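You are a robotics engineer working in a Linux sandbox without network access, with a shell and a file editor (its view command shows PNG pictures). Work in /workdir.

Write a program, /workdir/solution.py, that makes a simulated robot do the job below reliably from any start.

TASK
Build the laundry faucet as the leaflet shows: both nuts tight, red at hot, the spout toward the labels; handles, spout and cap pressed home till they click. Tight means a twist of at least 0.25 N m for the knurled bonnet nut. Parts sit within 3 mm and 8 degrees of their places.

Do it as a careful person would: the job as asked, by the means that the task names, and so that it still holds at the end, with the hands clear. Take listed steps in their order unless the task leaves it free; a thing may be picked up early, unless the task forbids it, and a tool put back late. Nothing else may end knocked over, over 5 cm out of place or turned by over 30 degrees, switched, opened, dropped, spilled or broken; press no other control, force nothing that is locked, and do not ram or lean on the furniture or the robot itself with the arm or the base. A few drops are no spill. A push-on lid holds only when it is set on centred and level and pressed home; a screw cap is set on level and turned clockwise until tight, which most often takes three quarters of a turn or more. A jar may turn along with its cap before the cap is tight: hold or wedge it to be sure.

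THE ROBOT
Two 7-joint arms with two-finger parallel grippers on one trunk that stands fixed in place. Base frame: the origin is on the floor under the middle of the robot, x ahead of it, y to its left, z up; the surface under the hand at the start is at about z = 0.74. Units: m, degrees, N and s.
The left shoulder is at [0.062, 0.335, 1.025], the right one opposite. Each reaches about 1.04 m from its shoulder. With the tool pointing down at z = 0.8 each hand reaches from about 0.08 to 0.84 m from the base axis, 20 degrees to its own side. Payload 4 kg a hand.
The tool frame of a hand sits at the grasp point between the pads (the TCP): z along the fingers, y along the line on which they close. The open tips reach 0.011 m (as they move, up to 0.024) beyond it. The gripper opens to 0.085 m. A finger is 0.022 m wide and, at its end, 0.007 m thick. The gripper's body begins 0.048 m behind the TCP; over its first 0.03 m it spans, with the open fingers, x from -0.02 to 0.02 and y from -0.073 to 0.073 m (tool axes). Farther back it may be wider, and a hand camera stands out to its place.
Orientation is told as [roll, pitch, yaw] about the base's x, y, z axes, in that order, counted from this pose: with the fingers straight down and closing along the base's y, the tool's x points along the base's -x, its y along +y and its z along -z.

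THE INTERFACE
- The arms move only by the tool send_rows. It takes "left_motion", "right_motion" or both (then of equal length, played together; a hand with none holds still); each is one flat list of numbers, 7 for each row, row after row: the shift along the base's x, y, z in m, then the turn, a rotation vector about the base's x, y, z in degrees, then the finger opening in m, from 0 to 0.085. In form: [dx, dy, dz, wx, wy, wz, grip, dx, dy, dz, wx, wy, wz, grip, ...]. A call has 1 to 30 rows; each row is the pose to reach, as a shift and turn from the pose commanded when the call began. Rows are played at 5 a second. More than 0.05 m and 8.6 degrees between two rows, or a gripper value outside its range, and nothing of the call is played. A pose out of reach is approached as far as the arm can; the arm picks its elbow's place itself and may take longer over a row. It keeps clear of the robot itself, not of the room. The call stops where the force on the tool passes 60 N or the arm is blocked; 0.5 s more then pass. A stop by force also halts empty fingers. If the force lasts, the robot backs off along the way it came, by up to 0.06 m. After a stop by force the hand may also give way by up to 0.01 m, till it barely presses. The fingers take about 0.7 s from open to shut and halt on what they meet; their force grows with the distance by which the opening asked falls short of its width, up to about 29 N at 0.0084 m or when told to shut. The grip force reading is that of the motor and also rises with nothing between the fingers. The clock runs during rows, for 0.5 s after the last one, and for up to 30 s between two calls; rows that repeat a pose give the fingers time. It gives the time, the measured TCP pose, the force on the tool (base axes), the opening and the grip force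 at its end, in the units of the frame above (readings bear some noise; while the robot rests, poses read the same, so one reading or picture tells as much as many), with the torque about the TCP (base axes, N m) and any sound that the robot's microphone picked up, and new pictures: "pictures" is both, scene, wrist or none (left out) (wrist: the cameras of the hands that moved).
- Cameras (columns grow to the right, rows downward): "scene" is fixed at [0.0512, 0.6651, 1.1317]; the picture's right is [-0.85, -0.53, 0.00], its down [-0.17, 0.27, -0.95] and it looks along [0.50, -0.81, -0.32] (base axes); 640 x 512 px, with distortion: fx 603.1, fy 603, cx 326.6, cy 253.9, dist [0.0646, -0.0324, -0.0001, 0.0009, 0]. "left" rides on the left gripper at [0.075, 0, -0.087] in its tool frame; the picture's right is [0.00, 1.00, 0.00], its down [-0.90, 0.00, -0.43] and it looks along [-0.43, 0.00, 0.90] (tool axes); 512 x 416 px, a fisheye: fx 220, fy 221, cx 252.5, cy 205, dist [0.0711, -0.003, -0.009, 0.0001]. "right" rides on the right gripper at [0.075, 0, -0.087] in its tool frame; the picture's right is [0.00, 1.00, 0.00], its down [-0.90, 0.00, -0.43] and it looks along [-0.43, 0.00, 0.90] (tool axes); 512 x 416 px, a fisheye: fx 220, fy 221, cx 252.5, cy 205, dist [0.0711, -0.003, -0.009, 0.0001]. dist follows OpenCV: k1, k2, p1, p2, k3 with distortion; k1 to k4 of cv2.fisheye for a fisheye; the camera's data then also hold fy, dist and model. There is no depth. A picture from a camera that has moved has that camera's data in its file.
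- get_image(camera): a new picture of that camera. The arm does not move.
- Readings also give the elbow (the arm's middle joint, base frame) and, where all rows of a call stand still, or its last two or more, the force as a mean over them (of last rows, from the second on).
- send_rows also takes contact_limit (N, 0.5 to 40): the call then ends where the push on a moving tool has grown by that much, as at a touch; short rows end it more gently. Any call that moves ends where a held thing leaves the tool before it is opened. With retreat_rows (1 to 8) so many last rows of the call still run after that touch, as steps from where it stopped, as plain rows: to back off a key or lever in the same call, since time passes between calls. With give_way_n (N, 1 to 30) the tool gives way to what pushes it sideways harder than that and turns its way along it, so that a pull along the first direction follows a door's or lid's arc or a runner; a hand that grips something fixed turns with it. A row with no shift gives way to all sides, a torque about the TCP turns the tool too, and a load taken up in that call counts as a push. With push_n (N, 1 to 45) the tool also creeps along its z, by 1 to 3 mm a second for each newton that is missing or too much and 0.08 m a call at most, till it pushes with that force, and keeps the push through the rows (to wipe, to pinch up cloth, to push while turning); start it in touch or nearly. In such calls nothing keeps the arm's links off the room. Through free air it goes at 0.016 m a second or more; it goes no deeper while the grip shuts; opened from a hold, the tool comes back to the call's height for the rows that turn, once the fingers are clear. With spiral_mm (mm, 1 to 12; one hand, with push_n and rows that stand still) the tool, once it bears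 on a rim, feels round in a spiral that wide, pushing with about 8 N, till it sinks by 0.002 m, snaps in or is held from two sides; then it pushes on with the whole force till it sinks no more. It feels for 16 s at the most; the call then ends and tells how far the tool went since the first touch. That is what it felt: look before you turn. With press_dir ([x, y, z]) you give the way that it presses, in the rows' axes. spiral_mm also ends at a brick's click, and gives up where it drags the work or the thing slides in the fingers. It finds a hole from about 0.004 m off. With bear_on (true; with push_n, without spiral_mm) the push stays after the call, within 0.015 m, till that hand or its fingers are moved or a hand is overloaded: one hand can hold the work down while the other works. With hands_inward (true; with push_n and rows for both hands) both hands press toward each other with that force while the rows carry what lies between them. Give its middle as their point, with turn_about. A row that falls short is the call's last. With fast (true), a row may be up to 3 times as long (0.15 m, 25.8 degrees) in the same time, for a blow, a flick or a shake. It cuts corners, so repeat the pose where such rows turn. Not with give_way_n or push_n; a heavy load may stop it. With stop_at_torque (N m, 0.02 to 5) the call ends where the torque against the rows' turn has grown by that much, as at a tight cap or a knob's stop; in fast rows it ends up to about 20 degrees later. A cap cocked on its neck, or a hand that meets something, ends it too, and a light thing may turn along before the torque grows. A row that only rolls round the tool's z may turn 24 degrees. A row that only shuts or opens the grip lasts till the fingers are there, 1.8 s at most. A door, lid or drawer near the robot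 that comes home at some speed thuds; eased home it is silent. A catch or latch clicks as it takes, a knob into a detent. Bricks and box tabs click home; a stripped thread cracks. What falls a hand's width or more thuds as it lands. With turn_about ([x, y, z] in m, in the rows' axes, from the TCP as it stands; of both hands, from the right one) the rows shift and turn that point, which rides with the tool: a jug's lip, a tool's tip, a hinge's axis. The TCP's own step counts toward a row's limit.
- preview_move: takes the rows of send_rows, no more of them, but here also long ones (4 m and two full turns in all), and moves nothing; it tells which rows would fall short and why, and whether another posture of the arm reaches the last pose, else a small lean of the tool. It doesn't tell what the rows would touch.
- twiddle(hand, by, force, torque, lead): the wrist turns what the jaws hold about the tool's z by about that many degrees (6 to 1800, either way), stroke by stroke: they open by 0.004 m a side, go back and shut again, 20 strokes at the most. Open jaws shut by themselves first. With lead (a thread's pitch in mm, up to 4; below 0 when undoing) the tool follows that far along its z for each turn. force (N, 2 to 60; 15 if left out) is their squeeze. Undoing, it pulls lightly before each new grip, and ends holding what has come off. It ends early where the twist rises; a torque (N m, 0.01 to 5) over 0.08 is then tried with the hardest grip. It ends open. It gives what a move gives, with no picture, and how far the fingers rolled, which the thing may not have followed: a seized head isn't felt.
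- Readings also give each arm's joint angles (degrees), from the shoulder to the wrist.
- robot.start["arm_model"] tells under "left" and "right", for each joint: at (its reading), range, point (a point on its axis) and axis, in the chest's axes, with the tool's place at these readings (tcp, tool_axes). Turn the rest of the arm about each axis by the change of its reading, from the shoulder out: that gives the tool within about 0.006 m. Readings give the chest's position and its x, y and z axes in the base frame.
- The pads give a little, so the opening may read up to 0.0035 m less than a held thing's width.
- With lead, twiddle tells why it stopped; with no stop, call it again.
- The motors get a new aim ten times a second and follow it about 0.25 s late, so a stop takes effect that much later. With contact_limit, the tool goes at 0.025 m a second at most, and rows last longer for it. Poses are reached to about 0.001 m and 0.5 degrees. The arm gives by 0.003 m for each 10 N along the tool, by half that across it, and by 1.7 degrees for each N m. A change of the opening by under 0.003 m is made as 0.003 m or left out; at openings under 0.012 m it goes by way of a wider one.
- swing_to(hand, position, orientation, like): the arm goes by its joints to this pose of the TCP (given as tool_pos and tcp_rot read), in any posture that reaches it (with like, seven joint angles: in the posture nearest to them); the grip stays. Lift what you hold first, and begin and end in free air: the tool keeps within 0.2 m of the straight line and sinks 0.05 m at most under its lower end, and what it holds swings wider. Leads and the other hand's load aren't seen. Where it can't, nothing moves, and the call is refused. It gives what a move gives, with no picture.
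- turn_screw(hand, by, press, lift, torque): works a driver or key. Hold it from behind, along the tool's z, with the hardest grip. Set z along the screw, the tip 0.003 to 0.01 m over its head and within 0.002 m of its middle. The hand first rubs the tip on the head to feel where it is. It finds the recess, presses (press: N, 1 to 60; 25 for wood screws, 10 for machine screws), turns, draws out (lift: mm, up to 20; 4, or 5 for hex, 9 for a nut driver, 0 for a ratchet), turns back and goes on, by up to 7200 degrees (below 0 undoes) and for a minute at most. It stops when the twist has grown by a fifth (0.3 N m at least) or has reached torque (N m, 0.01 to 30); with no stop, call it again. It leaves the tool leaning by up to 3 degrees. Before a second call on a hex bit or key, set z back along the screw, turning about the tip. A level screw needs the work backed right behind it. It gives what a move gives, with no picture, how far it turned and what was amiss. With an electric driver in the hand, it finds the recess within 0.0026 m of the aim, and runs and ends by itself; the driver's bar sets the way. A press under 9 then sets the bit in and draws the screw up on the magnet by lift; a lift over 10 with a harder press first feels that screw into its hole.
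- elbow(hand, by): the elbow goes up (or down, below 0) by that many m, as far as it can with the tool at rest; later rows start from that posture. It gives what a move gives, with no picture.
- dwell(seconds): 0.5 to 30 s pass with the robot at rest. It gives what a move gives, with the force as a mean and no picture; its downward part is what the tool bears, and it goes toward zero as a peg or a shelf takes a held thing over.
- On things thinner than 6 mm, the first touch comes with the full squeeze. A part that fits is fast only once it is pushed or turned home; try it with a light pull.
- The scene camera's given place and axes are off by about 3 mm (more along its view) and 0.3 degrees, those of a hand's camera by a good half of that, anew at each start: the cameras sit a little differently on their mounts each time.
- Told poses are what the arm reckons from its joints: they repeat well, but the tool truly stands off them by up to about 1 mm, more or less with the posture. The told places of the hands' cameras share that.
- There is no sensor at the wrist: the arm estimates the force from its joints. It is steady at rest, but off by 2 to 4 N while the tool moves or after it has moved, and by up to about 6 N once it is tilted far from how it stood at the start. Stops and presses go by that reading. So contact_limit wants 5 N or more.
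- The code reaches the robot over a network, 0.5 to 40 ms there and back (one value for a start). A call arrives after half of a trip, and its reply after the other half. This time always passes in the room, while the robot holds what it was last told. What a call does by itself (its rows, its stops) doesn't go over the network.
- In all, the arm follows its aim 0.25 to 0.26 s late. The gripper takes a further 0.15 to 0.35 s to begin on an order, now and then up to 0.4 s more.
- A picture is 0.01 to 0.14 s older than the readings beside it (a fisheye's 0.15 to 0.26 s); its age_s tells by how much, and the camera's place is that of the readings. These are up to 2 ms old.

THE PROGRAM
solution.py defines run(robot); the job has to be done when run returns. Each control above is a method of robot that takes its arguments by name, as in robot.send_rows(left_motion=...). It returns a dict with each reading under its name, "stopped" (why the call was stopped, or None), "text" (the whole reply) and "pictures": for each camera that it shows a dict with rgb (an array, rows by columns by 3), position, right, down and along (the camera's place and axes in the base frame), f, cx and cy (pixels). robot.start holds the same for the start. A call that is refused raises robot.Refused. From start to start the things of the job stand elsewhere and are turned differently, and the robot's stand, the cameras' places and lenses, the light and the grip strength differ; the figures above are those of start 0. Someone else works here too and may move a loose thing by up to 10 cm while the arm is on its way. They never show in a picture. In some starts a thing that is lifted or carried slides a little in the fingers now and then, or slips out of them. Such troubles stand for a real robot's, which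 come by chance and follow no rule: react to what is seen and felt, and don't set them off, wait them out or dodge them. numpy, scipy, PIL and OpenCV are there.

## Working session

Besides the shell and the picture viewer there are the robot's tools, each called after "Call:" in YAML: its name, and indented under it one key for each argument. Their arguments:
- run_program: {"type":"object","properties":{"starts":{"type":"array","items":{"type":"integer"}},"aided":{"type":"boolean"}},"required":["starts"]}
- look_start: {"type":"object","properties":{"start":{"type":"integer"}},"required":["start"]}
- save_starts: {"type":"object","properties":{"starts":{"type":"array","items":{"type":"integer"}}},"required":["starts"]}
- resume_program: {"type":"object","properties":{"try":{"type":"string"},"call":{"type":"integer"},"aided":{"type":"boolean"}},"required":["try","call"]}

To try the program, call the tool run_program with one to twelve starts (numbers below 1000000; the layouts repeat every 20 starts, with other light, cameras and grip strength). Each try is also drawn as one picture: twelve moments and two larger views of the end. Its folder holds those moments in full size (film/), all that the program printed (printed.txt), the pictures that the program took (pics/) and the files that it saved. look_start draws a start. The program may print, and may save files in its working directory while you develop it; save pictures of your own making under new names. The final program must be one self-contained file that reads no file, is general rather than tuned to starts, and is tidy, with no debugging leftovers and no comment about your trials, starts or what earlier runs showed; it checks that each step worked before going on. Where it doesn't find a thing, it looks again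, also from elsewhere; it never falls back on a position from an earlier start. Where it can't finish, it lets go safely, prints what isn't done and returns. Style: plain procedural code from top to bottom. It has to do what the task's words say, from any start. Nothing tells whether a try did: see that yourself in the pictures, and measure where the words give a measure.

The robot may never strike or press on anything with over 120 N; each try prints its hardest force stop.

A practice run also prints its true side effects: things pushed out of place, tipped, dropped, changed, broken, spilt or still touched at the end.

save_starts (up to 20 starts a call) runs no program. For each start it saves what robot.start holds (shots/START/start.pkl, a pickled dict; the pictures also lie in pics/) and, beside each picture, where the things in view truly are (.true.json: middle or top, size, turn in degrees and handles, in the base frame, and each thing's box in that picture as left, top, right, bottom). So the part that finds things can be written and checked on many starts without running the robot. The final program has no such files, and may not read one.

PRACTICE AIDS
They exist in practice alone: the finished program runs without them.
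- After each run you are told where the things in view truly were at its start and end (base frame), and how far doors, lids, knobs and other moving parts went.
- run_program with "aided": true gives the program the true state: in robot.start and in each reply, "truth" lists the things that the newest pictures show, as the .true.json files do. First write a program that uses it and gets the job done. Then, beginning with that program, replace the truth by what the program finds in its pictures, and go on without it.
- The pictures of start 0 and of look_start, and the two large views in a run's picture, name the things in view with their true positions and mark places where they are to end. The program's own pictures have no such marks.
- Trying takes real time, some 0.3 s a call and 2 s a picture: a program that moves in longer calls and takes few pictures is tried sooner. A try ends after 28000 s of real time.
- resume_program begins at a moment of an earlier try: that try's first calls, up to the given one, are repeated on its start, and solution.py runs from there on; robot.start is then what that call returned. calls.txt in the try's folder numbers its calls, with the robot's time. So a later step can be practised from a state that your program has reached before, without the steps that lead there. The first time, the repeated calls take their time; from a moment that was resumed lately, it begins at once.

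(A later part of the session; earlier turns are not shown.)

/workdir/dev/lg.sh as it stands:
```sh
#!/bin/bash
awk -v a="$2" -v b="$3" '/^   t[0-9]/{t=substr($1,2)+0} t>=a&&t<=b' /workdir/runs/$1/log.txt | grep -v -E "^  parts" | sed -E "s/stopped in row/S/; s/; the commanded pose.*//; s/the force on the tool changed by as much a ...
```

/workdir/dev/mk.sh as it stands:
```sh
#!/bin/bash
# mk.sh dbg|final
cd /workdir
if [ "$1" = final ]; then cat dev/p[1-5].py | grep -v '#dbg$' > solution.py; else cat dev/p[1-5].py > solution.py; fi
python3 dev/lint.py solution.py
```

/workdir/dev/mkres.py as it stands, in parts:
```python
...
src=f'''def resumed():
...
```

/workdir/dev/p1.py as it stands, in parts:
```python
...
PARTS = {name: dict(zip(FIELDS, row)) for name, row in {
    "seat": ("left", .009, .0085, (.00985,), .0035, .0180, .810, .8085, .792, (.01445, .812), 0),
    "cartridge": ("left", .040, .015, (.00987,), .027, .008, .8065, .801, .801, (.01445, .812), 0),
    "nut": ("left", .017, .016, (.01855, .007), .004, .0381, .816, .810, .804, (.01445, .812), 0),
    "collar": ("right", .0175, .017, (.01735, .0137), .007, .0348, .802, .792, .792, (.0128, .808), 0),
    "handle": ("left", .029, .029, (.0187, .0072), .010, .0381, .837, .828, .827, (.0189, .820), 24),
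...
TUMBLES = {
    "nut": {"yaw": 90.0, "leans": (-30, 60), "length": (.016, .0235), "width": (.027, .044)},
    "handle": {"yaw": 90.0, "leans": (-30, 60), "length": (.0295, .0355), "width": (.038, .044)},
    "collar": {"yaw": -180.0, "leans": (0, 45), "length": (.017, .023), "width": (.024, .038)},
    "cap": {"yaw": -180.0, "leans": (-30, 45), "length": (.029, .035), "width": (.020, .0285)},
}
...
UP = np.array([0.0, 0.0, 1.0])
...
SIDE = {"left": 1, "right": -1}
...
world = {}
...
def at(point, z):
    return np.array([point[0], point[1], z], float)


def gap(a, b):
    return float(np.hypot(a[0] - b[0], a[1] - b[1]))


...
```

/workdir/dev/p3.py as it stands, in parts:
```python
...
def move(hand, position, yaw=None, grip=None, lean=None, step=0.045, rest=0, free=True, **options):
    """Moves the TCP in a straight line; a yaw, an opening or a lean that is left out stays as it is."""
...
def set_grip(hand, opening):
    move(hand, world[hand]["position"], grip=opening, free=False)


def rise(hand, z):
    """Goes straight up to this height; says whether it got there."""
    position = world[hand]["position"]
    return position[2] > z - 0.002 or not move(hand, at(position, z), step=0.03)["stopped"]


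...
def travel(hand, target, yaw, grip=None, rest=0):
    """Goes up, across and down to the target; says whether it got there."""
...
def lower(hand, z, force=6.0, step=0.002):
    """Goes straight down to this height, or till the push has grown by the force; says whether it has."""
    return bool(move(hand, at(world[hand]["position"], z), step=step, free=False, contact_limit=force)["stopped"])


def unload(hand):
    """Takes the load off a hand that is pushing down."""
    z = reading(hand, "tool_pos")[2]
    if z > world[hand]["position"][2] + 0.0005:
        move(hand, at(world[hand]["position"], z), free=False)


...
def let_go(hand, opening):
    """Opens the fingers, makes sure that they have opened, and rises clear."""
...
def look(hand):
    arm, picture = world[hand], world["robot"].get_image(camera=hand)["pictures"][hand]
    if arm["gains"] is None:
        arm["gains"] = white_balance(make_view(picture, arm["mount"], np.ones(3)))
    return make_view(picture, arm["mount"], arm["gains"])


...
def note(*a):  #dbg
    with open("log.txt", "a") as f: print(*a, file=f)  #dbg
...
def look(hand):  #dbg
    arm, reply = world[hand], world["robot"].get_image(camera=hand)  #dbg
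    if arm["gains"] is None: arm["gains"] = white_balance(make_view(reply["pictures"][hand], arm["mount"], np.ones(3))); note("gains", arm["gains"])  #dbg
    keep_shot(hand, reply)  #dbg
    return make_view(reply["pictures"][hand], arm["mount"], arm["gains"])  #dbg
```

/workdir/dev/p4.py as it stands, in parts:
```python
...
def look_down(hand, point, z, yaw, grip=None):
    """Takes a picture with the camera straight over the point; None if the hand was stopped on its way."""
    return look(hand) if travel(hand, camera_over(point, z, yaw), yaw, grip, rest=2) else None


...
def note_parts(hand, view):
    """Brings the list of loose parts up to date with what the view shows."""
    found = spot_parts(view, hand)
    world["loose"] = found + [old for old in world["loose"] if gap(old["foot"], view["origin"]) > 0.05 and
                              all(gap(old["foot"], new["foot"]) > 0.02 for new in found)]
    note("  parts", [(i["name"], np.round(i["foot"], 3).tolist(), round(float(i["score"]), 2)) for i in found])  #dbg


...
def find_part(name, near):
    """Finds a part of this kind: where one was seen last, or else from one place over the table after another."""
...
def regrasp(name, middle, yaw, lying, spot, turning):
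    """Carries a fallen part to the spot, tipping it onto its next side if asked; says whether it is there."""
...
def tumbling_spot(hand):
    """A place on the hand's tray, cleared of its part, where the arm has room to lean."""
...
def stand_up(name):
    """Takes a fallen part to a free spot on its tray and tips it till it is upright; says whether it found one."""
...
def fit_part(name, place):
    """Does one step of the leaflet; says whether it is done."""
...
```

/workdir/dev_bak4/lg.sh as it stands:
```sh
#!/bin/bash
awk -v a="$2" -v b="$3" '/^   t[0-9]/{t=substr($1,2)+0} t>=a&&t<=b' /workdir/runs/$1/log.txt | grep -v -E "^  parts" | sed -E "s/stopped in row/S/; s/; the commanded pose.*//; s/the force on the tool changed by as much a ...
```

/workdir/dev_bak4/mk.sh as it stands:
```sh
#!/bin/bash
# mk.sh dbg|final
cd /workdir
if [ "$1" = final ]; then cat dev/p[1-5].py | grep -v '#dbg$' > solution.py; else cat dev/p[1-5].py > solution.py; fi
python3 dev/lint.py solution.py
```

```bash
cd /workdir; dev/lg.sh 037_start1016 820 930 | grep -E "ring|block|POSE|FALLEN|STEP|leant|short" | cut -c1-200; cat > dev/h9.tpl <<'EOF'
TN={"nut":"knurled bonnet nut","handle":"faucet handle","cap":"breaker cap","collar":"spout collar"}
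hand=PARTS[CASES[0][0]]["hand"]; Y=90*SIDE[hand]
def tr(n): return [t for t in world["robot"].get_image(camera=hand)["truth"] if t["name"]==TN[n] and t["centre"][2]<0.8]
def show(tag,n): print("  ",tag,[(t["centre"],t["tilt"]) for t in tr(n)])
def carry(name,src,dst,yaw):
    F=TUMBLES[name]["yaw"]; z=src[2]+0.017
    travel(hand,at(src,z+0.05),F,0.08); lower(hand,z,8,0.004); set_grip(hand,0.0); rise(hand,0.88); move(hand,at(dst,0.88),F+yaw); move(hand,at(dst,z+0.02)); lower(hand,z-0.012); unload(hand); let_go(hand,0.08)
def centre(name,near): return np.array(min(tr(name),key=lambda t:gap(t["centre"],near))["centre"])
for name,turns,yaw,off in CASES:
    F=TUMBLES[name]["yaw"]
    item=find_part(name,None); foot=item["foot"]; h=PARTS[name]["height"]
    if hand=="right": world[hand]["vacated"].append(foot)
    world["loose"]=[o for o in world["loose"] if gap(o["foot"],foot)>0.02]; spot=tumbling_spot(hand)
    regrasp(name,foot+h/2*UP,F,False,spot,False)
    keep=dict(TUMBLES[name])
    if name=="collar": TUMBLES[name]["leans"]=(-25,58)
    regrasp(name,spot+h/2*UP,F,False,spot,True); look_down(hand,spot,0.93,Y); TUMBLES[name].update(keep)
    if turns>=2: regrasp(name,centre(name,spot),F,True,spot,True); look_down(hand,spot,0.93,Y)
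    if turns>=3: regrasp(name,centre(name,spot),F,False,spot,True); look_down(hand,spot,0.93,Y)
    dst=foot+np.array(off+(0,)); carry(name,centre(name,spot),dst,yaw); look_down(hand,dst,0.93,Y); show("set "+name,name)
    note("HOOK",name,turns,yaw,dst)
    got=find_part(name,foot) if hand=="right" else None
    print("mistaken" if got else "", "stand_up",stand_up(name)); look_down(hand,spot,0.95,Y); show("after",name)
    got=find_part(name,world["near"]); print(" found",got and got["foot"])
    if got is None or gap(got["foot"],spot)>0.06: return
    regrasp(name,got["foot"]+h/2*UP,F,False,foot,False); look_down(hand,spot,0.99,Y); note_parts(hand,look(hand))
print(fit_part(name,"middle") if hand=="right" else "")
EOF
(echo 'CASES=[("cap",1,40,(0.03,-0.02)),("cap",3,-65,(-0.04,-0.04)),("cap",2,0,(0.09,0.02))]'; cat dev/h9.tpl) > dev/h9.py; python3 dev/mkres.py 034_start1022 cap middle dev/h9.py; dev/mk.sh dbg
```

```text
 ring [ 0.5611 -0.332 0.776 ] 15.1 0.77 True
FALLEN (array([ 0.56112589, -0.33196913, 0.76 ]), -180.0, False)
 ring [ 0.5736 -0.2974 0.776 ] 15.2 0.64 True
POSE (array([ 0.57361266, -0.29735465, 0.76 ]), -180.0, False)
 ring [ 0.5638 -0.2995 0.776 ] 14.6 0.37 False
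 block [ 0.564 -0.2976 0.744 ] 90 [24. 31.]
POSE (array([ 0.56395325, -0.29763252, 0.7594 ]), -180.0, True)
 ring [ 0.5688 -0.2967 0.776 ] 14.6 0.74 False
 block [ 0.5695 -0.2958 0.744 ] 90 [33. 34.]
POSE None
STEP cap middle 1
034_start1022 call 409 t 750.4
unused top: []
1304 lines; long: []
```

Call:
resume_program:
  try: "034_start1022"
  call: 409
  aided: true

```text
start 1022: the program ran to its end; ended at 1345 s after 397 calls; force stops 0; side effects: none; picture: runs/038_start1022/film.png
truly, at the start (base frame, m): faucet body middle [0.593, 0.004, 0.776], turned 88.0 degrees; rubber valve seat middle [0.44, 0.35, 0.748], turned -94.0 degrees; valve cartridge middle [0.504, 0.345, 0.764], turned -94.0 degrees; red index plug middle [0.462, -0.179, 0.752], turned -95.0 degrees; rubber valve seat middle [0.434, 0.265, 0.748], turned -94.0 degrees; valve cartridge middle [0.499, 0.261, 0.764], turned -94.0 degrees; blue index plug middle [0.457, -0.239, 0.752], turned -95.0 degrees; spout collar middle [0.665, -0.206, 0.753], turned -95.0 degrees; breaker float middle [0.595, -0.2, 0.755], turned -95.0 degrees; knurled bonnet nut middle [0.572, 0.341, 0.752], turned -94.0 degrees; faucet handle middle [0.647, 0.336, 0.758], turned -94.0 degrees; knurled bonnet nut middle [0.567, 0.256, 0.752], turned -94.0 degrees; faucet handle middle [0.642, 0.251, 0.758], turned -94.0 degrees; swing spout middle [0.583, -0.33, 0.786], turned -95.0 degrees; breaker cap middle [0.524, -0.21, 0.76], turned -95.0 degrees; teal valve tray middle [0.542, 0.308, 0.746], turned -94.0 degrees
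truly, at the end (base frame, m): faucet body middle [0.593, 0.005, 0.776], turned 89.0 degrees; rubber valve seat middle [0.594, 0.056, 0.796], turned -100.0 degrees; valve cartridge middle [0.594, 0.056, 0.821], turned -95.0 degrees; red index plug middle [0.592, -0.046, 0.857], turned -97.0 degrees; rubber valve seat middle [0.591, -0.046, 0.796], turned -101.0 degrees; valve cartridge middle [0.592, -0.046, 0.821], turned -95.0 degrees; blue index plug middle [0.594, 0.056, 0.857], turned -97.0 degrees; spout collar middle [0.593, 0.005, 0.801], turned -97.0 degrees; breaker float middle [0.592, 0.005, 0.874], turned -99.0 degrees; knurled bonnet nut middle [0.591, -0.046, 0.812], turned -178.0 degrees; faucet handle middle [0.592, -0.046, 0.842], turned -96.0 degrees; knurled bonnet nut middle [0.594, 0.056, 0.812], turned -119.0 degrees; faucet handle middle [0.594, 0.056, 0.842], turned -96.0 degrees; swing spout middle [0.655, 0.003, 0.834], turned 88.0 degrees; breaker cap middle [0.605, -0.193, 0.76], turned -68.0 degrees; teal valve tray middle [0.542, 0.308, 0.746], turned -94.0 degrees
   set cap [([0.556, -0.229, 0.759], 90)]
 stand_up True
   after [([0.589, -0.201, 0.76], 0)]
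 found [ 0.58817099 -0.20182973  0.744     ]
   set cap [([0.484, -0.251, 0.76], 180)]
 stand_up True
   after [([0.605, -0.193, 0.76], 180)]
 found None
Not done: cap (middle)
```

```bash
cd /workdir; ls; ls dev; wc -l dev/p*.py; cat dev/mk.sh; cat dev/lg.sh
```

```text
dev
dev_bak1
dev_bak2
dev_bak3
dev_bak4
pics
runs
shots
solution.py
start0
tab.py
tab.txt
base.py
cal0.py
cal1.py
dv.py
ed.py
feats.pkl
final_v1.py
h1.py
h2.py
h3.py
h4.py
h5.py
h6.py
h7.py
h8.py
h9.py
h9.tpl
hdr.py
lg.sh
lint.py
mk.sh
mkres.py
o.png
p1.py
p2.py
p3.py
p4.py
p5.py
slides.py
slides.txt
slips.py
summ.sh
t1.py
t2.py
t_dir.py
t_w1.py
t_w2.py
t_w3.py
t_w4.py
t_x.py
t_x2.py
t_x3.py
t_x4.py
t_x5.py
t_y1.py
t_y2.py
t_y3.py
t_y4.py
t_y5.py
t_y6.py
t_z1.py
t_z2.py
t_z3.py
t_z4.py
t_z5.py
t_z6.py
t_z7.py
try1.py
try2.py
try3.py
try4.py
vis.py
  310 dev/p1.py
  139 dev/p2.py
  187 dev/p3.py
  633 dev/p4.py
   34 dev/p5.py
 1303 total
#!/bin/bash
# mk.sh dbg|final
cd /workdir
if [ "$1" = final ]; then cat dev/p[1-5].py | grep -v '#dbg$' > solution.py; else cat dev/p[1-5].py > solution.py; fi
python3 dev/lint.py solution.py
#!/bin/bash
awk -v a="$2" -v b="$3" '/^   t[0-9]/{t=substr($1,2)+0} t>=a&&t<=b' /workdir/runs/$1/log.txt | grep -v -E "^  parts" | sed -E "s/stopped in row/S/; s/; the commanded pose.*//; s/the force on the tool changed by as much as was asked/TOUCH/; s/\([a-z]+ hand\): //; s/'contact_limit'/CL/; s/  +/ /g" | cut -c1-230
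```

```bash
cd /workdir; cat dev/p1.py
```

```text
"""Builds the laundry faucet in the leaflet's order, guided by the hand cameras."""
import cv2
import numpy as np
from scipy.ndimage import gaussian_filter1d
from scipy.optimize import least_squares
from scipy.spatial.transform import Rotation

# ---------------------------------------------------------------- dimensions (m)

TABLE = 0.740
TRAY = 0.744
DECK = 0.7752
PLATE = 0.792
VALVE_TOP = 0.812
CENTRE_TOP = 0.808
BOSS_WIDTH = 0.0258
VALVE_SPACING = 0.0508
RISER_END = 0.016
RISER_RADIUS = 0.0124
LABEL_OFFSET = 0.044
LABEL_HALF = (0.0201, 0.0111)

# Per part: its hand and height; the level and radii of the rims that show from above; how far over its foot
# the finger tips grip it, and its width there; the height of its foot once it has entered its place, where the hand
# can lower it no more, and when home; the radius and height of the rim that marks its place; the force (N)
# with which it is pressed while held.
FIELDS = ("hand", "height", "level", "radii", "tips", "width", "entered", "rest", "home", "mark", "force")
PARTS = {name: dict(zip(FIELDS, row)) for name, row in {
    "seat": ("left", .009, .0085, (.00985,), .0035, .0180, .810, .8085, .792, (.01445, .812), 0),
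    "cartridge": ("left", .040, .015, (.00987,), .027, .008, .8065, .801, .801, (.01445, .812), 0),
    "nut": ("left", .017, .016, (.01855, .007), .004, .0381, .816, .810, .804, (.01445, .812), 0),
    "collar": ("right", .0175, .017, (.01735, .0137), .007, .0348, .802, .792, .792, (.0128, .808), 0),
    "handle": ("left", .029, .029, (.0187, .0072), .010, .0381, .837, .828, .827, (.0189, .820), 24),
    "red plug": ("right", .016, .015, (.0093,), .0095, .0189, .8525, .849, .849, (.0069, .856), 12),
    "blue plug": ("right", .016, .015, (.0093,), .0095, .0189, .8525, .849, .849, (.0069, .856), 12),
    "spout": ("right", .084, .084, (.00715, .012), .0695, .024, .804, .7937, .792, (.0128, .808), 0),
    "float": ("right", .023, .022, (.0069,), .015, .0139, .870, .862, .862, (.0071, .876), 0),
    "cap": ("right", .032, .026, (.015,), .010, .0308, .871, .8635, .862, (.0075, .876), 18),
}.items()}
CLICKING = ("handle", "spout", "cap")
PUSH_FITS = ("seat", "cartridge", "red plug", "blue plug")
UNDERSIDE_BORES = {"nut": 0.015, "handle": 0.004, "cap": 0.012}

# Per part that can be stood up again: the hand's yaw for it, and its lean before and after (the right arm leans
# only toward the trunk, which keeps its elbow off the wall); how long and how wide the part looks when it lies.
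TUMBLES = {
    "nut": {"yaw": 90.0, "leans": (-30, 60), "length": (.016, .0235), "width": (.027, .044)},
    "handle": {"yaw": 90.0, "leans": (-30, 60), "length": (.0295, .0355), "width": (.038, .044)},
    "collar": {"yaw": -180.0, "leans": (0, 45), "length": (.017, .023), "width": (.024, .038)},
    "cap": {"yaw": -180.0, "leans": (-30, 45), "length": (.029, .035), "width": (.020, .0285)},
}

PLACES = {"hot": -VALVE_SPACING, "middle": 0.0, "cold": VALVE_SPACING}
STEPS = [("seat", "hot"), ("seat", "cold"), ("cartridge", "hot"), ("cartridge", "cold"),
         ("nut", "hot"), ("nut", "cold"), ("collar", "middle"), ("handle", "hot"), ("handle", "cold"),
         ("red plug", "hot"), ("blue plug", "cold"), ("spout", "middle"), ("float", "middle"), ("cap", "middle")]

WOOD = np.array([1.125, 1.0, 0.83])
UP = np.array([0.0, 0.0, 1.0])
DOWN_POSE = np.diag([-1.0, 1.0, -1.0])
CAMERA_IN_TOOL = np.array([0.075, 0.0, -0.087])
SIDE = {"left": 1, "right": -1}
SHOULDER = np.array([0.06, 0.33])
EASY_REACH = 0.675
LEANING_REACH = 0.57

world = {}


def turn(vector):
    """Rotation matrix of a rotation vector given in degrees."""
    return Rotation.from_rotvec(np.asarray(vector, float), degrees=True).as_matrix()


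def heading(angle):
    return np.array([np.cos(np.radians(angle)), np.sin(np.radians(angle)), 0.0])


def bearing(vector):
    return float(np.degrees(np.arctan2(vector[1], vector[0])))


def wrap(angle, period=360.0):
    return (angle + period / 2) % period - period / 2


def within(value, limits):
    return limits[0] < value < limits[1]


def at(point, z):
    return np.array([point[0], point[1], z], float)


def gap(a, b):
    return float(np.hypot(a[0] - b[0], a[1] - b[1]))


# ---------------------------------------------------------------- cameras

def make_view(picture, mount, gains):
    """A white-balanced picture with its camera's pose, corrected by the measured error of the mount."""
    axes = np.column_stack([picture["right"], picture["down"], picture["along"]])
    return {"picture": picture, "rgb": np.asarray(picture["rgb"], np.float32) * np.float32(gains),
            "origin": np.asarray(picture["position"]) + axes @ mount[:3],
            "axes": axes @ turn(mount[3:])}


def project(view, points):
    picture = view["picture"]
    local = (np.asarray(points) - view["origin"]) @ view["axes"]
    radius = np.hypot(local[..., 0], local[..., 1]) + 1e-12
    angle = np.arctan2(radius, local[..., 2])
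    k, square = picture["dist"], angle * angle
    scale = angle * (1 + square * (k[0] + square * (k[1] + square * (k[2] + square * k[3])))) / radius
    return (picture["cx"] + picture["f"] * scale * local[..., 0],
            picture["cy"] + picture["fy"] * scale * local[..., 1])


def colours(view, points):
    """The picture's colours at a two-dimensional array of points in the room."""
    u, v = project(view, points)
    return np.clip(cv2.remap(view["rgb"], u.astype(np.float32), v.astype(np.float32), cv2.INTER_CUBIC), 0, 255)


def plane_grid(centre, half, step):
    """A square grid of level points: rows run along x, columns along y."""
    offsets = np.arange(-round(half / step), round(half / step) + 1) * step
    return centre + offsets[:, None, None] * np.array([1.0, 0, 0]) + offsets[None, :, None] * np.array([0, 1.0, 0])


def white_balance(view):
    """Gains for red, green and blue that give the table's wood its plain colour."""
    pixels = colours(view, plane_grid(at(view["origin"], TABLE), 0.2, 0.004)).reshape(-1, 3)
    r, g, b = pixels.T
    wood = pixels[(r > 1.1 * b) & (r < 2.2 * b) & (g > b) & (g > 50)]
    if len(wood) < 500:
        return np.ones(3)
    colour = np.median(wood, axis=0)
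    return np.clip(WOOD * colour[1] / colour, 0.85, 1.18)


def opponents(rgb):
    """Brightness and two colour differences."""
    r, g, b = rgb[..., 0], rgb[..., 1], rgb[..., 2]
    return np.stack([(r + g + b) / 6, r - g, (r + g) / 2 - b], axis=-1)


def find_edges(view, points, normals, span, channels=opponents):
    """How far along its normal the strongest edge lies from each point, and its strength."""
    step = 1e-4
    offsets = np.arange(-span - 6 * step, span + 6.5 * step, step)
    line = channels(colours(view, points[:, None] + offsets[None, :, None] * normals[:, None]))
    slope = gaussian_filter1d(line, 2.0, axis=1, order=1, mode="nearest")[:, 6:-6]
    slope = np.linalg.norm(slope, axis=2) if slope.ndim == 3 else -slope
    best = slope.argmax(axis=1)
    peak = np.clip(best, 1, slope.shape[1] - 2)
    before, top, after = (slope[np.arange(len(points)), peak + i] for i in (-1, 0, 1))
    fine = np.clip(0.5 * (before - after) / np.minimum(before - 2 * top + after, -1e-9), -1, 1)
    return offsets[peak + 6] + fine * step, np.where(best == peak, top, 0.0)


def robust_solve(matrix, values, weights, scale):
    """Linear least squares that leaves outliers aside."""
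    now = weights
    for width in (4, 2, 1, 1, 1, 1):
        normal = matrix.T @ (matrix * now[:, None]) + 1e-3 * np.eye(matrix.shape[1])
        solution = np.linalg.solve(normal, matrix.T @ (values * now))
        misses = matrix @ solution - values
        now = weights / (1 + (misses / (width * scale)) ** 2)
    return solution, misses


def ring_scores(rgb, step, radii):
    """For each pixel, how well the edges around it follow circles of these radii."""
    smooth = cv2.GaussianBlur(opponents(rgb), (0, 0), max(0.0004 / step, 0.6))
    level = cv2.GaussianBlur(rgb.mean(axis=2), (0, 0), 0.002 / step) + 25
    along_x = cv2.Sobel(smooth, cv2.CV_32F, 0, 1) / (8e3 * step)
    along_y = cv2.Sobel(smooth, cv2.CV_32F, 1, 0) / (8e3 * step)
    xx, yy, xy = (along_x ** 2).sum(2), (along_y ** 2).sum(2), (along_x * along_y).sum(2)
    power = xx + yy + (0.045 * level) ** 2
    reach = int(max(radii) / step + 0.001 / step + 2)
    x, y = np.mgrid[-reach:reach + 1, -reach:reach + 1] * step
    rings = [np.exp(-0.5 * ((np.hypot(x, y) - r) / max(0.0003, 0.5 * step)) ** 2) for r in radii]
    band = sum(ring / ring.sum() for ring in rings) / len(rings)
    twice = 2 * np.arctan2(y, x)
    return (cv2.filter2D((xx - yy) / power, -1, (band * np.cos(twice)).astype(np.float32))
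            + cv2.filter2D(2 * xy / power, -1, (band * np.sin(twice)).astype(np.float32)))


def fit_ring(view, centre, radius, search, others=(), channels=opponents):
    """Fits a level circle near the centre: its centre, its radius and the share of its rim that is seen."""
    step = 0.0004
    grid = plane_grid(centre, search + radius + 0.003, step)
    scores = ring_scores(colours(view, grid), step, (radius,) + tuple(others))
    scores[np.linalg.norm(grid - centre, axis=2) > search] = -1
    centre = grid.reshape(-1, 3)[scores.argmax()].copy()
    normals = np.array([heading(a) for a in range(0, 360, 4)])
    matrix = np.column_stack([normals[:, :2], np.ones(len(normals))])
    for span in (0.0015, 0.0009):
        offsets, strength = find_edges(view, centre + radius * normals, normals, span, channels)
        weights = np.clip(strength / (np.percentile(strength, 60) + 1e-6), 0, 1)
        change, misses = robust_solve(matrix, offsets, weights, 0.00015)
        centre[:2] += change[:2]
        radius += change[2]
    return centre, radius, float(np.mean((np.abs(misses) < 0.0004) & (strength > 0.4)))


# ---------------------------------------------------------------- the faucet body

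def body_point(body, along, across, z):
    """A point of the body: along runs from hot to cold, across away from the labels."""
    return at(body[:2], z) + along * heading(body[2]) + across * heading(body[2] + 90)


def label_outline(side):
    """Points and outward normals of a label's rim, in the body's axes."""
    points, normals = [], []
    for axis in (0, 1):
        for sign in (-1, 1):
            for share in np.linspace(-0.85, 0.85, 24 if axis else 14):
                normal, tangent = np.eye(3)[axis] * sign, np.eye(3)[1 - axis]
                points.append(normal * LABEL_HALF[axis] + tangent * share * LABEL_HALF[1 - axis])
                normals.append(normal)
    return np.array(points) + [side * VALVE_SPACING, -LABEL_OFFSET, DECK], np.array(normals)


def label_edges(view, body, span):
    """The rims of both labels as the view shows them: expected points, normals, offsets, weights."""
    spin, found = turn(UP * body[2]), []
    for side, mix in ((-1, [1.0, -0.25, -0.25]), (1, [-0.25, -0.25, 1.0])):
        points, normals = label_outline(side)
        points, normals = points @ spin.T + at(body, 0), normals @ spin.T
        offsets, strength = find_edges(view, points, normals, span, lambda rgb: rgb @ np.float32(mix))
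        rim = points + offsets[:, None] * normals
        inside, outside = colours(view, np.array([rim - 0.0012 * normals, rim + 0.0015 * normals]))
        main, other = (0, 2) if side < 0 else (2, 0)
        real = (inside[:, main] > 1.3 * inside[:, other] + 5) & (outside[:, main] < 0.85 * inside[:, main])
        found.append((points, normals, offsets, (real & (strength > 0.6)).astype(float)))
    return [np.concatenate(column) for column in zip(*found)]


def fit_body(view, body, spans=(0.004, 0.002, 0.001)):
    """Refines the body's (x, y, yaw) on its labels; also gives the share of their rims that fits."""
    body = np.array(body, float)
    for span in spans:
        points, normals, offsets, weights = label_edges(view, body, span)
        levers = np.cross(points - at(body, DECK), normals)[:, 2]
        outward = (points - at(view["origin"], DECK)) / (view["origin"][2] - DECK)
        matrix = np.column_stack([normals[:, :2], levers / 0.05, (outward * normals).sum(1)])
        matrix = np.vstack([matrix, [0, 0, 0, 0.3]])
        change, misses = robust_solve(matrix, np.append(offsets, 0), np.append(weights, 1), span / 6)
        body += [change[0], change[1], np.degrees(change[2] / 0.05)]
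    return body, float(np.mean((np.abs(misses[:-1]) < 0.0005) * weights))


def find_body(view):
    """Looks for the red and the blue label at their spacing; gives (x, y, yaw) or None."""
    step = 0.0015
    grid = plane_grid(at(view["origin"], DECK), 0.42, step)
    rgb = cv2.GaussianBlur(colours(view, grid), (0, 0), 0.7)
    r, g, b = rgb[..., 0], rgb[..., 1], rgb[..., 2]
    blobs = []
    for mask in ((r > 1.45 * g + 5) & (g < 1.3 * b + 8), (b > 1.15 * g + 5) & (b > 1.4 * r)):
        mask = cv2.morphologyEx(mask.astype(np.uint8), cv2.MORPH_CLOSE, np.ones((7, 7), np.uint8))
        count, labels, stats, _ = cv2.connectedComponentsWithStats(mask)
        areas = stats[:, cv2.CC_STAT_AREA] * step ** 2
        blobs.append([grid[labels == i].mean(axis=0) for i in range(1, count) if 3e-4 < areas[i] < 2e-3])
    best, best_share = None, 0.4
    for hot in blobs[0]:
        for cold in blobs[1]:
            if abs(gap(hot, cold) - 2 * VALVE_SPACING) < 0.016:
                yaw = bearing(cold - hot)
                centre = (hot + cold) / 2 + LABEL_OFFSET * heading(yaw + 90)
                body, share = fit_body(view, [centre[0], centre[1], yaw], (0.008, 0.004, 0.002, 0.0015))
                if share > best_share:
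                    best, best_share = body, share
    return best


def fit_mount(pictures, gains, body):
    """Finds the error of a camera's mount from pictures of the labels taken at several wrist angles."""
    values = np.concatenate([np.zeros(6), body, [0.0, 0.0]])
    prior = np.array([0.002] * 3 + [0.2] * 3)
    for span in (0.005, 0.002, 0.001):
        rays = []
        for picture in pictures:
            view = make_view(picture, values[:6], gains)
            points, normals, offsets, weights = label_edges(view, values[6:9], span)
            keep, back = weights > 0, turn(-UP * values[8])
            seen = (points + offsets[:, None] * normals - view["origin"]) @ view["axes"]
            rays.append((seen[keep], (points[keep] - at(values[6:8], 0)) @ back.T, normals[keep] @ back.T))

        def misses(x):
            found = [x[:6] / prior * 0.0003, [x[9] * 0.3]]
            for picture, (seen, points, normals) in zip(pictures, rays):
                axes = np.column_stack([picture["right"], picture["down"], picture["along"]])
                origin = picture["position"] + axes @ x[:3]
                ray = seen @ (axes @ turn(x[3:6])).T
                hit = origin + ray * ((DECK + x[9] - origin[2]) / ray[:, 2:]) - at(x[6:8], 0)
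                found.append((((hit @ turn(UP * x[8]) - points) * normals).sum(axis=1) - x[10]) * 0.3)
            return np.concatenate(found) * 1e3

        fit = least_squares(misses, values, loss="soft_l1", f_scale=0.15,
                            x_scale=np.concatenate([prior, [0.002, 0.002, 1, 0.002, 0.002]]))
        values = fit.x
    counts = [len(seen) for seen, _, _ in rays]
    spread = np.median(np.abs(fit.fun[7:])) / 300 if sum(counts) else 1.0
    note("mount", np.round(values[:3] * 1e3, 2), np.round(values[3:6], 2), np.round(values[6:9], 4), np.round(values[9:] * 1e3, 2), counts, round(spread * 1e3, 3))  #dbg
    return values[:6], values[6:9], min(counts) > 50 and spread < 0.0004
```

```bash
cd /workdir; cat dev/p2.py dev/p3.py
```

```text
# ---------------------------------------------------------------- the loose parts

def body_heights(points):
    """The height of the faucet, as far as it is built, under these points; zero beside it."""
    body = world["body"]
    along, across = ((points - at(body, 0)) @ heading(body[2] + angle) for angle in (0, 90))
    heights = np.where((np.abs(along) < 0.1) & (np.abs(across) < 0.06), DECK, 0.0)
    heights[np.hypot(np.maximum(np.abs(along) - VALVE_SPACING, 0), across) < 0.028] = PLATE
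    for place, top in world["tops"].items():
        heights[np.hypot(along - PLACES[place], across) < 0.02] = top
    if ("spout", "middle") in world["done"]:
        heights[(np.abs(along) < 0.013) & (across < -0.02) & (across > -0.142)] = 0.863
    return heights


def band_colour(view, centre, inner, outer):
    """The median colour between two circles."""
    spokes = np.array([heading(angle) for angle in range(0, 360, 10)])
    points = centre + np.linspace(inner, outer, 4)[:, None, None] * spokes
    return np.median(colours(view, points).reshape(-1, 3), axis=0) + 1.0


def tint(colour):
    red, blue = colour[0] / colour[1], colour[2] / colour[1]
    if blue > 1.2 and red < 0.95:
        return "blue"
    if red > 1.15 and blue > 0.7 and red + blue > 2.12:
        return "red"
    if blue < 0.68 and red > 0.95:
        return "yellow"
    if blue < 0.9 and red > 1.02:
        return "wood"
    return "teal" if red < 0.89 else "grey"


def colours_fit(view, name, centre):
    """Whether the colours in and around this rim are those of the named part."""
    radius = max(PARTS[name]["radii"])
    core = band_colour(view, centre, 0.0005, min(0.33 * radius, 0.0045))
    rim = band_colour(view, centre, 0.78 * radius, 0.92 * radius)
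    around = band_colour(view, centre, radius + 0.006, radius + 0.016)
    if name == "seat":
        return rim.mean() < 0.7 * around.mean() and core.mean() < 0.8 * around.mean()
    if name == "cartridge":
        return core[2] / core[1] < 0.85 * rim[2] / rim[1] and tint(rim) in ("grey", "wood")
    if name == "float":
        return tint(core) == "yellow" and tint(rim) in ("yellow", "wood")
    if name.endswith("plug"):
        return name.split()[0] in (tint(core), tint(rim))
    ground_shows = tint(core) == tint(around) or 0.42 < core.mean() / around.mean() < 0.95
    return tint(rim) == "grey" and (ground_shows or name != "collar")


def tube_direction(view, hub, angles):
    """The direction, among these, in which the spout's tube leaves the top of its hub, and how clearly."""
    reach, beside = np.arange(0.024, 0.112, 0.002), np.arange(-0.010, 0.0101, 0.0005)
    energies, clarities = [], []
    for angle in angles:
        axis = hub + reach[:, None] * (heading(angle) + 0.19 * UP) - 0.043 * UP
        strip = colours(view, axis[:, None] + beside[None, :, None] * heading(angle + 90)).mean(axis=2)
        slopes = np.diff(np.log(strip + 20), axis=1)
        energies.append(np.mean(slopes.mean(axis=0) ** 2))
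        clarities.append(energies[-1] / (np.mean(slopes ** 2) + 0.002))
    best = int(np.argmax(energies))
    return float(angles[best]), float(clarities[best])


def spot_parts(view, hand):
    """Everything in the view that may be one of this hand's parts, standing upright."""
    step, found = 0.001, []
    flat = plane_grid(at(view["origin"], 0), 0.85 * (view["origin"][2] - TRAY), step)
    floor = np.maximum(body_heights(flat), TRAY)
    for name, part in PARTS.items():
        if part["hand"] != hand or all(done in world["done"] for done in STEPS if done[0] == name):
            continue
        grid = flat + (floor[..., None] + part["level"]) * UP
        scores = ring_scores(colours(view, grid), step, part["radii"])
        scores[floor > PLATE] = 0
        peaks = (scores > 0.42) & (scores == cv2.dilate(scores, np.ones((25, 25), np.uint8)))
        for centre, score in zip(grid[peaks], scores[peaks]):
            radius, foot = max(part["radii"]), centre - part["level"] * UP
            ground = "body" if foot[2] > TRAY + 0.01 else tint(band_colour(view, foot, radius + 0.008, radius + 0.022))
            if ground not in ("teal", "wood", "body") or not colours_fit(view, name, centre):
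                continue
            if ground == "wood":
                foot += (centre - view["origin"]) * (TRAY - TABLE) / (view["origin"][2] - centre[2])
            tube, clarity = tube_direction(view, centre, np.arange(0, 360, 2)) if name == "spout" else (0.0, 1.0)
            if clarity > 0.15:
                found.append({"name": name, "foot": foot, "tube": tube, "score": score + 0.2 * (ground == "teal")})
    return found


def upside_down(view, name, top):
    """Whether this face of the part shows the bore of its underside."""
    rgb = colours(view, plane_grid(top, 0.02, 0.0004))
    return name in UNDERSIDE_BORES and ring_scores(rgb, 0.0004, (UNDERSIDE_BORES[name],))[48:53, 48:53].max() > 0.65


def measure_part(view, name, foot, search):
    """The exact middle of the foot of this part, standing near here, or None."""
    part = PARTS[name]
    centre, radius, share = fit_ring(view, foot + part["level"] * UP, part["radii"][0], search, part["radii"][1:])
    note("  measure", name, np.round(centre, 4), "d", np.round((centre - foot)[:2] * 1e3, 1), "dr", round((radius - part["radii"][0]) * 1e3, 2), "share", round(share, 2), colours_fit(view, name, centre))  #dbg
    if share > 0.48 and abs(radius - part["radii"][0]) < 0.0008 and colours_fit(view, name, centre):
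        return None if upside_down(view, name, centre) else centre - part["level"] * UP
    return None


def grey_blocks(view):
    """Grey things of about a handle's size on tray or table: the foot, the short side's way and both sides of each."""
    step, found, height = 0.001, [], view["origin"][2] - TRAY
    grid = plane_grid(at(view["origin"], TRAY + 0.017), 0.85 * height, step)
    r, g, b = cv2.GaussianBlur(colours(view, grid), (0, 0), 1).transpose(2, 0, 1)
    mask = ((r < 1.16 * b) & (r > 0.86 * g) & (g > 30) & (body_heights(grid) == 0)).astype(np.uint8)
    mask = cv2.morphologyEx(mask, cv2.MORPH_OPEN, np.ones((4, 4), np.uint8))
    for outline in cv2.findContours(mask, cv2.RETR_EXTERNAL, cv2.CHAIN_APPROX_NONE)[0]:
        corners = cv2.boxPoints(cv2.minAreaRect(outline))[:, ::-1] * step + grid[0, 0, :2]
        short, long = sorted(np.diff(corners[:3], axis=0), key=np.linalg.norm)
        middle, sides = at(corners.mean(axis=0), TRAY + 0.017), np.linalg.norm([short, long], axis=1)
        floor = {"teal": TRAY, "wood": TABLE}.get(tint(band_colour(view, middle, 0.028, 0.036)))
        if floor and sides[0] > 0.013 and 0.023 < sides[1] < 0.06 and gap(middle, view["origin"]) < 0.65 * height:
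            found.append((at(middle, floor), bearing(short), sides))
    return found


def room_heights(points, but=None):
    """The height of what stands under these points, leaving out the part at the given place."""
    heights = np.maximum(body_heights(points), TABLE)
    for item in world["loose"]:
        if but is None or gap(item["foot"], but) > 0.02:
            part, offsets = PARTS[item["name"]], (points - item["foot"])[..., :2]
            if item["name"] == "spout":
                along = heading(item["tube"])[:2]
                offsets = offsets - np.clip(offsets @ along, 0, 0.135)[..., None] * along
            under = np.linalg.norm(offsets, axis=-1) < max(part["radii"]) + 0.004
            heights[under] = np.maximum(heights[under], item["foot"][2] + part["height"])
    return heights


# ---------------------------------------------------------------- moving the arms

def tool_axes(yaw, lean=0.0):
    """The tool's axes at this yaw, leaned from straight down about the line on which the fingers close."""
    return turn(UP * yaw) @ turn([0, lean, 0]) @ DOWN_POSE


def tip_length(opening):
    """How far the finger tips reach beyond the TCP at this opening."""
    return float(np.interp(opening, [0, 0.02, 0.04, 0.06, 0.085], [0.024, 0.0241, 0.0226, 0.0190, 0.0108]))


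def reading(hand, name):
    return np.array(world["reply"][hand + "_" + name], float)


def measured_axes(hand):
    return Rotation.from_euler("xyz", reading(hand, "tcp_rot"), degrees=True).as_matrix() @ DOWN_POSE


def take_reply(hand, reply, exact):
    """Notes a reply and keeps the estimate of the commanded pose in step with the readings."""
    world["reply"], arm = reply, world[hand]
    position, axes = reading(hand, "tool_pos"), measured_axes(hand)
    heard = reply["text"].partition("heard:")[2].split("\n")[0]
    world["clicked"] = world["clicked"] or "snap" in heard or "click" in heard
    error = Rotation.from_matrix(axes @ arm["axes"].T).as_rotvec(degrees=True)
    astray = np.linalg.norm(position - arm["position"]) > 0.003 or np.linalg.norm(error) > 3
    if "on the row's line" in reply["text"]:
        arm["position"] = at(arm["position"], position[2])
    elif not exact or arm["free"] and astray:
        arm["samples"] = 0
        arm["yaw"] += wrap(bearing(axes[:, 1]) - 90 - arm["yaw"])
        if arm["lean"]:
            arm["lean"] = float(np.degrees(np.arcsin(axes[2, 0])))
        arm["position"], arm["axes"] = position, axes
    elif arm["free"]:
        arm["samples"] = min(arm["samples"] + 1, 8)
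        arm["position"] = arm["position"] + (position - arm["position"]) / arm["samples"]
        arm["axes"] = turn(error / arm["samples"]) @ arm["axes"]
    return reply


def move(hand, position, yaw=None, grip=None, lean=None, step=0.045, rest=0, free=True, **options):
    """Moves the TCP in a straight line; a yaw, an opening or a lean that is left out stays as it is."""
    arm = world[hand]
    start, stance = arm["position"], np.array([arm["yaw"], arm["lean"]])
    swing = [arm["yaw"] if yaw is None else yaw, arm["lean"] if lean is None else lean] - stance
    arm["grip"], arm["free"] = arm["grip"] if grip is None else float(np.clip(grip, 0, 0.085)), free
    count = max(1, int(np.ceil(max(np.linalg.norm(position - start) / step, np.linalg.norm(swing) / 7.8))))
    for shares in np.array_split(np.arange(1, count + 1) / count, int(np.ceil(count / 22))):
        rows = []
        for share in shares:
            point, angles = start + share * (position - start), stance + share * swing
            spin = Rotation.from_matrix(tool_axes(*angles) @ arm["axes"].T).as_rotvec(degrees=True)
            rows += [*(point - arm["position"]), *spin, arm["grip"]]
        rows += rows[-7:] * (rest if shares[-1] == 1 else 0)
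        reply = world["robot"].send_rows(**{hand + "_motion": [float(v) for v in rows]}, pictures="none", **options)
        arm.update(position=point, yaw=angles[0], lean=angles[1], axes=tool_axes(*angles))
        take_reply(hand, reply, not reply["stopped"] and "push_n" not in options)
        log(hand, position, options)  #dbg
        if reply["stopped"]:
            break
    return reply


def set_grip(hand, opening):
    move(hand, world[hand]["position"], grip=opening, free=False)


def rise(hand, z):
    """Goes straight up to this height; says whether it got there."""
    position = world[hand]["position"]
    return position[2] > z - 0.002 or not move(hand, at(position, z), step=0.03)["stopped"]


def cruise_height(hand):
    """A TCP height at which the fingers and their load pass over the faucet and all parts."""
    return max(0.83, *world["tops"].values()) + 0.022 + world[hand]["drop"]


def travel(hand, target, yaw, grip=None, rest=0):
    """Goes up, across and down to the target; says whether it got there."""
    cruise = cruise_height(hand)
    if not rise(hand, cruise):
        return False
    if target[2] < cruise - 0.001 and move(hand, at(target, cruise), yaw, grip)["stopped"]:
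        return False
    return not move(hand, target, yaw, grip, step=0.045 if target[2] > cruise - 0.001 else 0.025, rest=rest)["stopped"]


def settle(hand, position):
    """Corrects the small sideways error with which the arm has reached a pose in free air."""
    error = at(position - reading(hand, "tool_pos"), 0)
    if np.linalg.norm(error) > 0.0005:
        move(hand, world[hand]["position"] + error, free=False)


def lower(hand, z, force=6.0, step=0.002):
    """Goes straight down to this height, or till the push has grown by the force; says whether it has."""
    return bool(move(hand, at(world[hand]["position"], z), step=step, free=False, contact_limit=force)["stopped"])


def unload(hand):
    """Takes the load off a hand that is pushing down."""
    z = reading(hand, "tool_pos")[2]
    if z > world[hand]["position"][2] + 0.0005:
        move(hand, at(world[hand]["position"], z), free=False)


def press(hand, force):
    """Presses down on what the hand touches, then takes the load off."""
    unload(hand)
    lower(hand, world[hand]["position"][2] - 0.002 - 0.00075 * force, force)
    unload(hand)


def let_go(hand, opening):
    """Opens the fingers, makes sure that they have opened, and rises clear."""
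    for _ in range(3):
        set_grip(hand, opening)
        if reading(hand, "width") > opening - 0.003:
            break
    world[hand].update(drop=tip_length(0), held=None)
    for _ in range(2):
        rise(hand, cruise_height(hand))


def look(hand):
    arm, picture = world[hand], world["robot"].get_image(camera=hand)["pictures"][hand]
    if arm["gains"] is None:
        arm["gains"] = white_balance(make_view(picture, arm["mount"], np.ones(3)))
    return make_view(picture, arm["mount"], arm["gains"])


def camera_over(point, z, yaw):
    """Where the TCP, at this height, has to be for the camera to stand straight over the point."""
    return at(point, z) + CAMERA_IN_TOOL[0] * heading(yaw)


def handy_yaw(hand, yaw, period=360.0):
    """The yaw, among those a period apart, that leaves the wrist most room."""
    middle = 150.0 * SIDE[hand]
    return middle + wrap(yaw - middle, period)


def overlap(position, yaw, opening, but=None):
    """How far the fingers, the gripper and the camera at this pose would reach into things, summed."""
    half, tip = opening / 2, tip_length(opening)
    fingers = ((half, tip), (half + 0.008, tip), (half + 0.018, -0.005), (half + 0.028, -0.03), (0.073, -0.048))
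    outline = [(x, side * y, z) for side in (-1, 1) for x in (-0.011, 0, 0.011) for y, z in fingers]
    outline += [(x, y, -0.055) for x in (0.03, 0.055, 0.08, 0.105) for y in (-0.025, 0, 0.025)]
    points = position + np.array(outline) @ tool_axes(yaw).T
    return float(np.maximum(room_heights(points, but) + 0.002 - points[:, 2], 0).sum())


def go_home(hand):
    """Swings the arm to its waiting place, in a posture that leaves the wrist room to turn."""
    robot, home, yaw = world["robot"], [0.40, 0.34 * SIDE[hand], 1.03], 90.0 * SIDE[hand]
    rise(hand, cruise_height(hand) + 0.06)
    try:
        reply = robot.swing_to(hand=hand, position=home, orientation=[0, 0, yaw], like=[0, 15, 0, 100, 0, 65, 90])
    except robot.Refused:
        move(hand, np.array(home), yaw, lean=0.0)
        return
    world[hand].update(yaw=yaw, lean=0.0)
    take_reply(hand, reply, False)
    log(hand, world[hand]["position"], "home")  #dbg
import pickle  #dbg
np.set_printoptions(suppress=True, linewidth=200)  #dbg
def note(*a):  #dbg
    with open("log.txt", "a") as f: print(*a, file=f)  #dbg
def keep_shot(hand, reply):  #dbg
    world["shots"] = world.get("shots", 0) + 1  #dbg
    note("   shot", world["shots"], world.get("tag"))  #dbg
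    pickle.dump((reply["pictures"][hand], world[hand]["mount"], world.get("tag"), hand, reading(hand, "tool_pos"), reading(hand, "tcp_rot"), reading(hand, "width"), reply.get("truth"), dict(gains=world[hand]["gains"], body=world["body"], held=world[hand]["held"], tops=dict(world["tops"]), done=list(world["done"]))), open("v%03d.pkl" % world["shots"], "wb"))  #dbg
def log(hand, position, options):  #dbg
    r = world["reply"]  #dbg
    extra = [l for l in r["text"].split("\n") if not l.startswith(("left", "right", "chest", "clock", "truth")) and l.strip()]  #dbg
    note("   t%.1f" % r["clock"], hand[0], np.round(reading(hand, "tool_pos") * 1e3, 1), "e", np.round((reading(hand, "tool_pos") - position) * 1e3, 1), r[hand + "_tcp_rot"], "F", r[hand + "_ft_force"], "w", r[hand + "_width"], r[hand + "_grasp_force"], options or "", " ".join(extra)[:330])  #dbg
def look(hand):  #dbg
    arm, reply = world[hand], world["robot"].get_image(camera=hand)  #dbg
    if arm["gains"] is None: arm["gains"] = white_balance(make_view(reply["pictures"][hand], arm["mount"], np.ones(3))); note("gains", arm["gains"])  #dbg
    keep_shot(hand, reply)  #dbg
    return make_view(reply["pictures"][hand], arm["mount"], arm["gains"])  #dbg
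```

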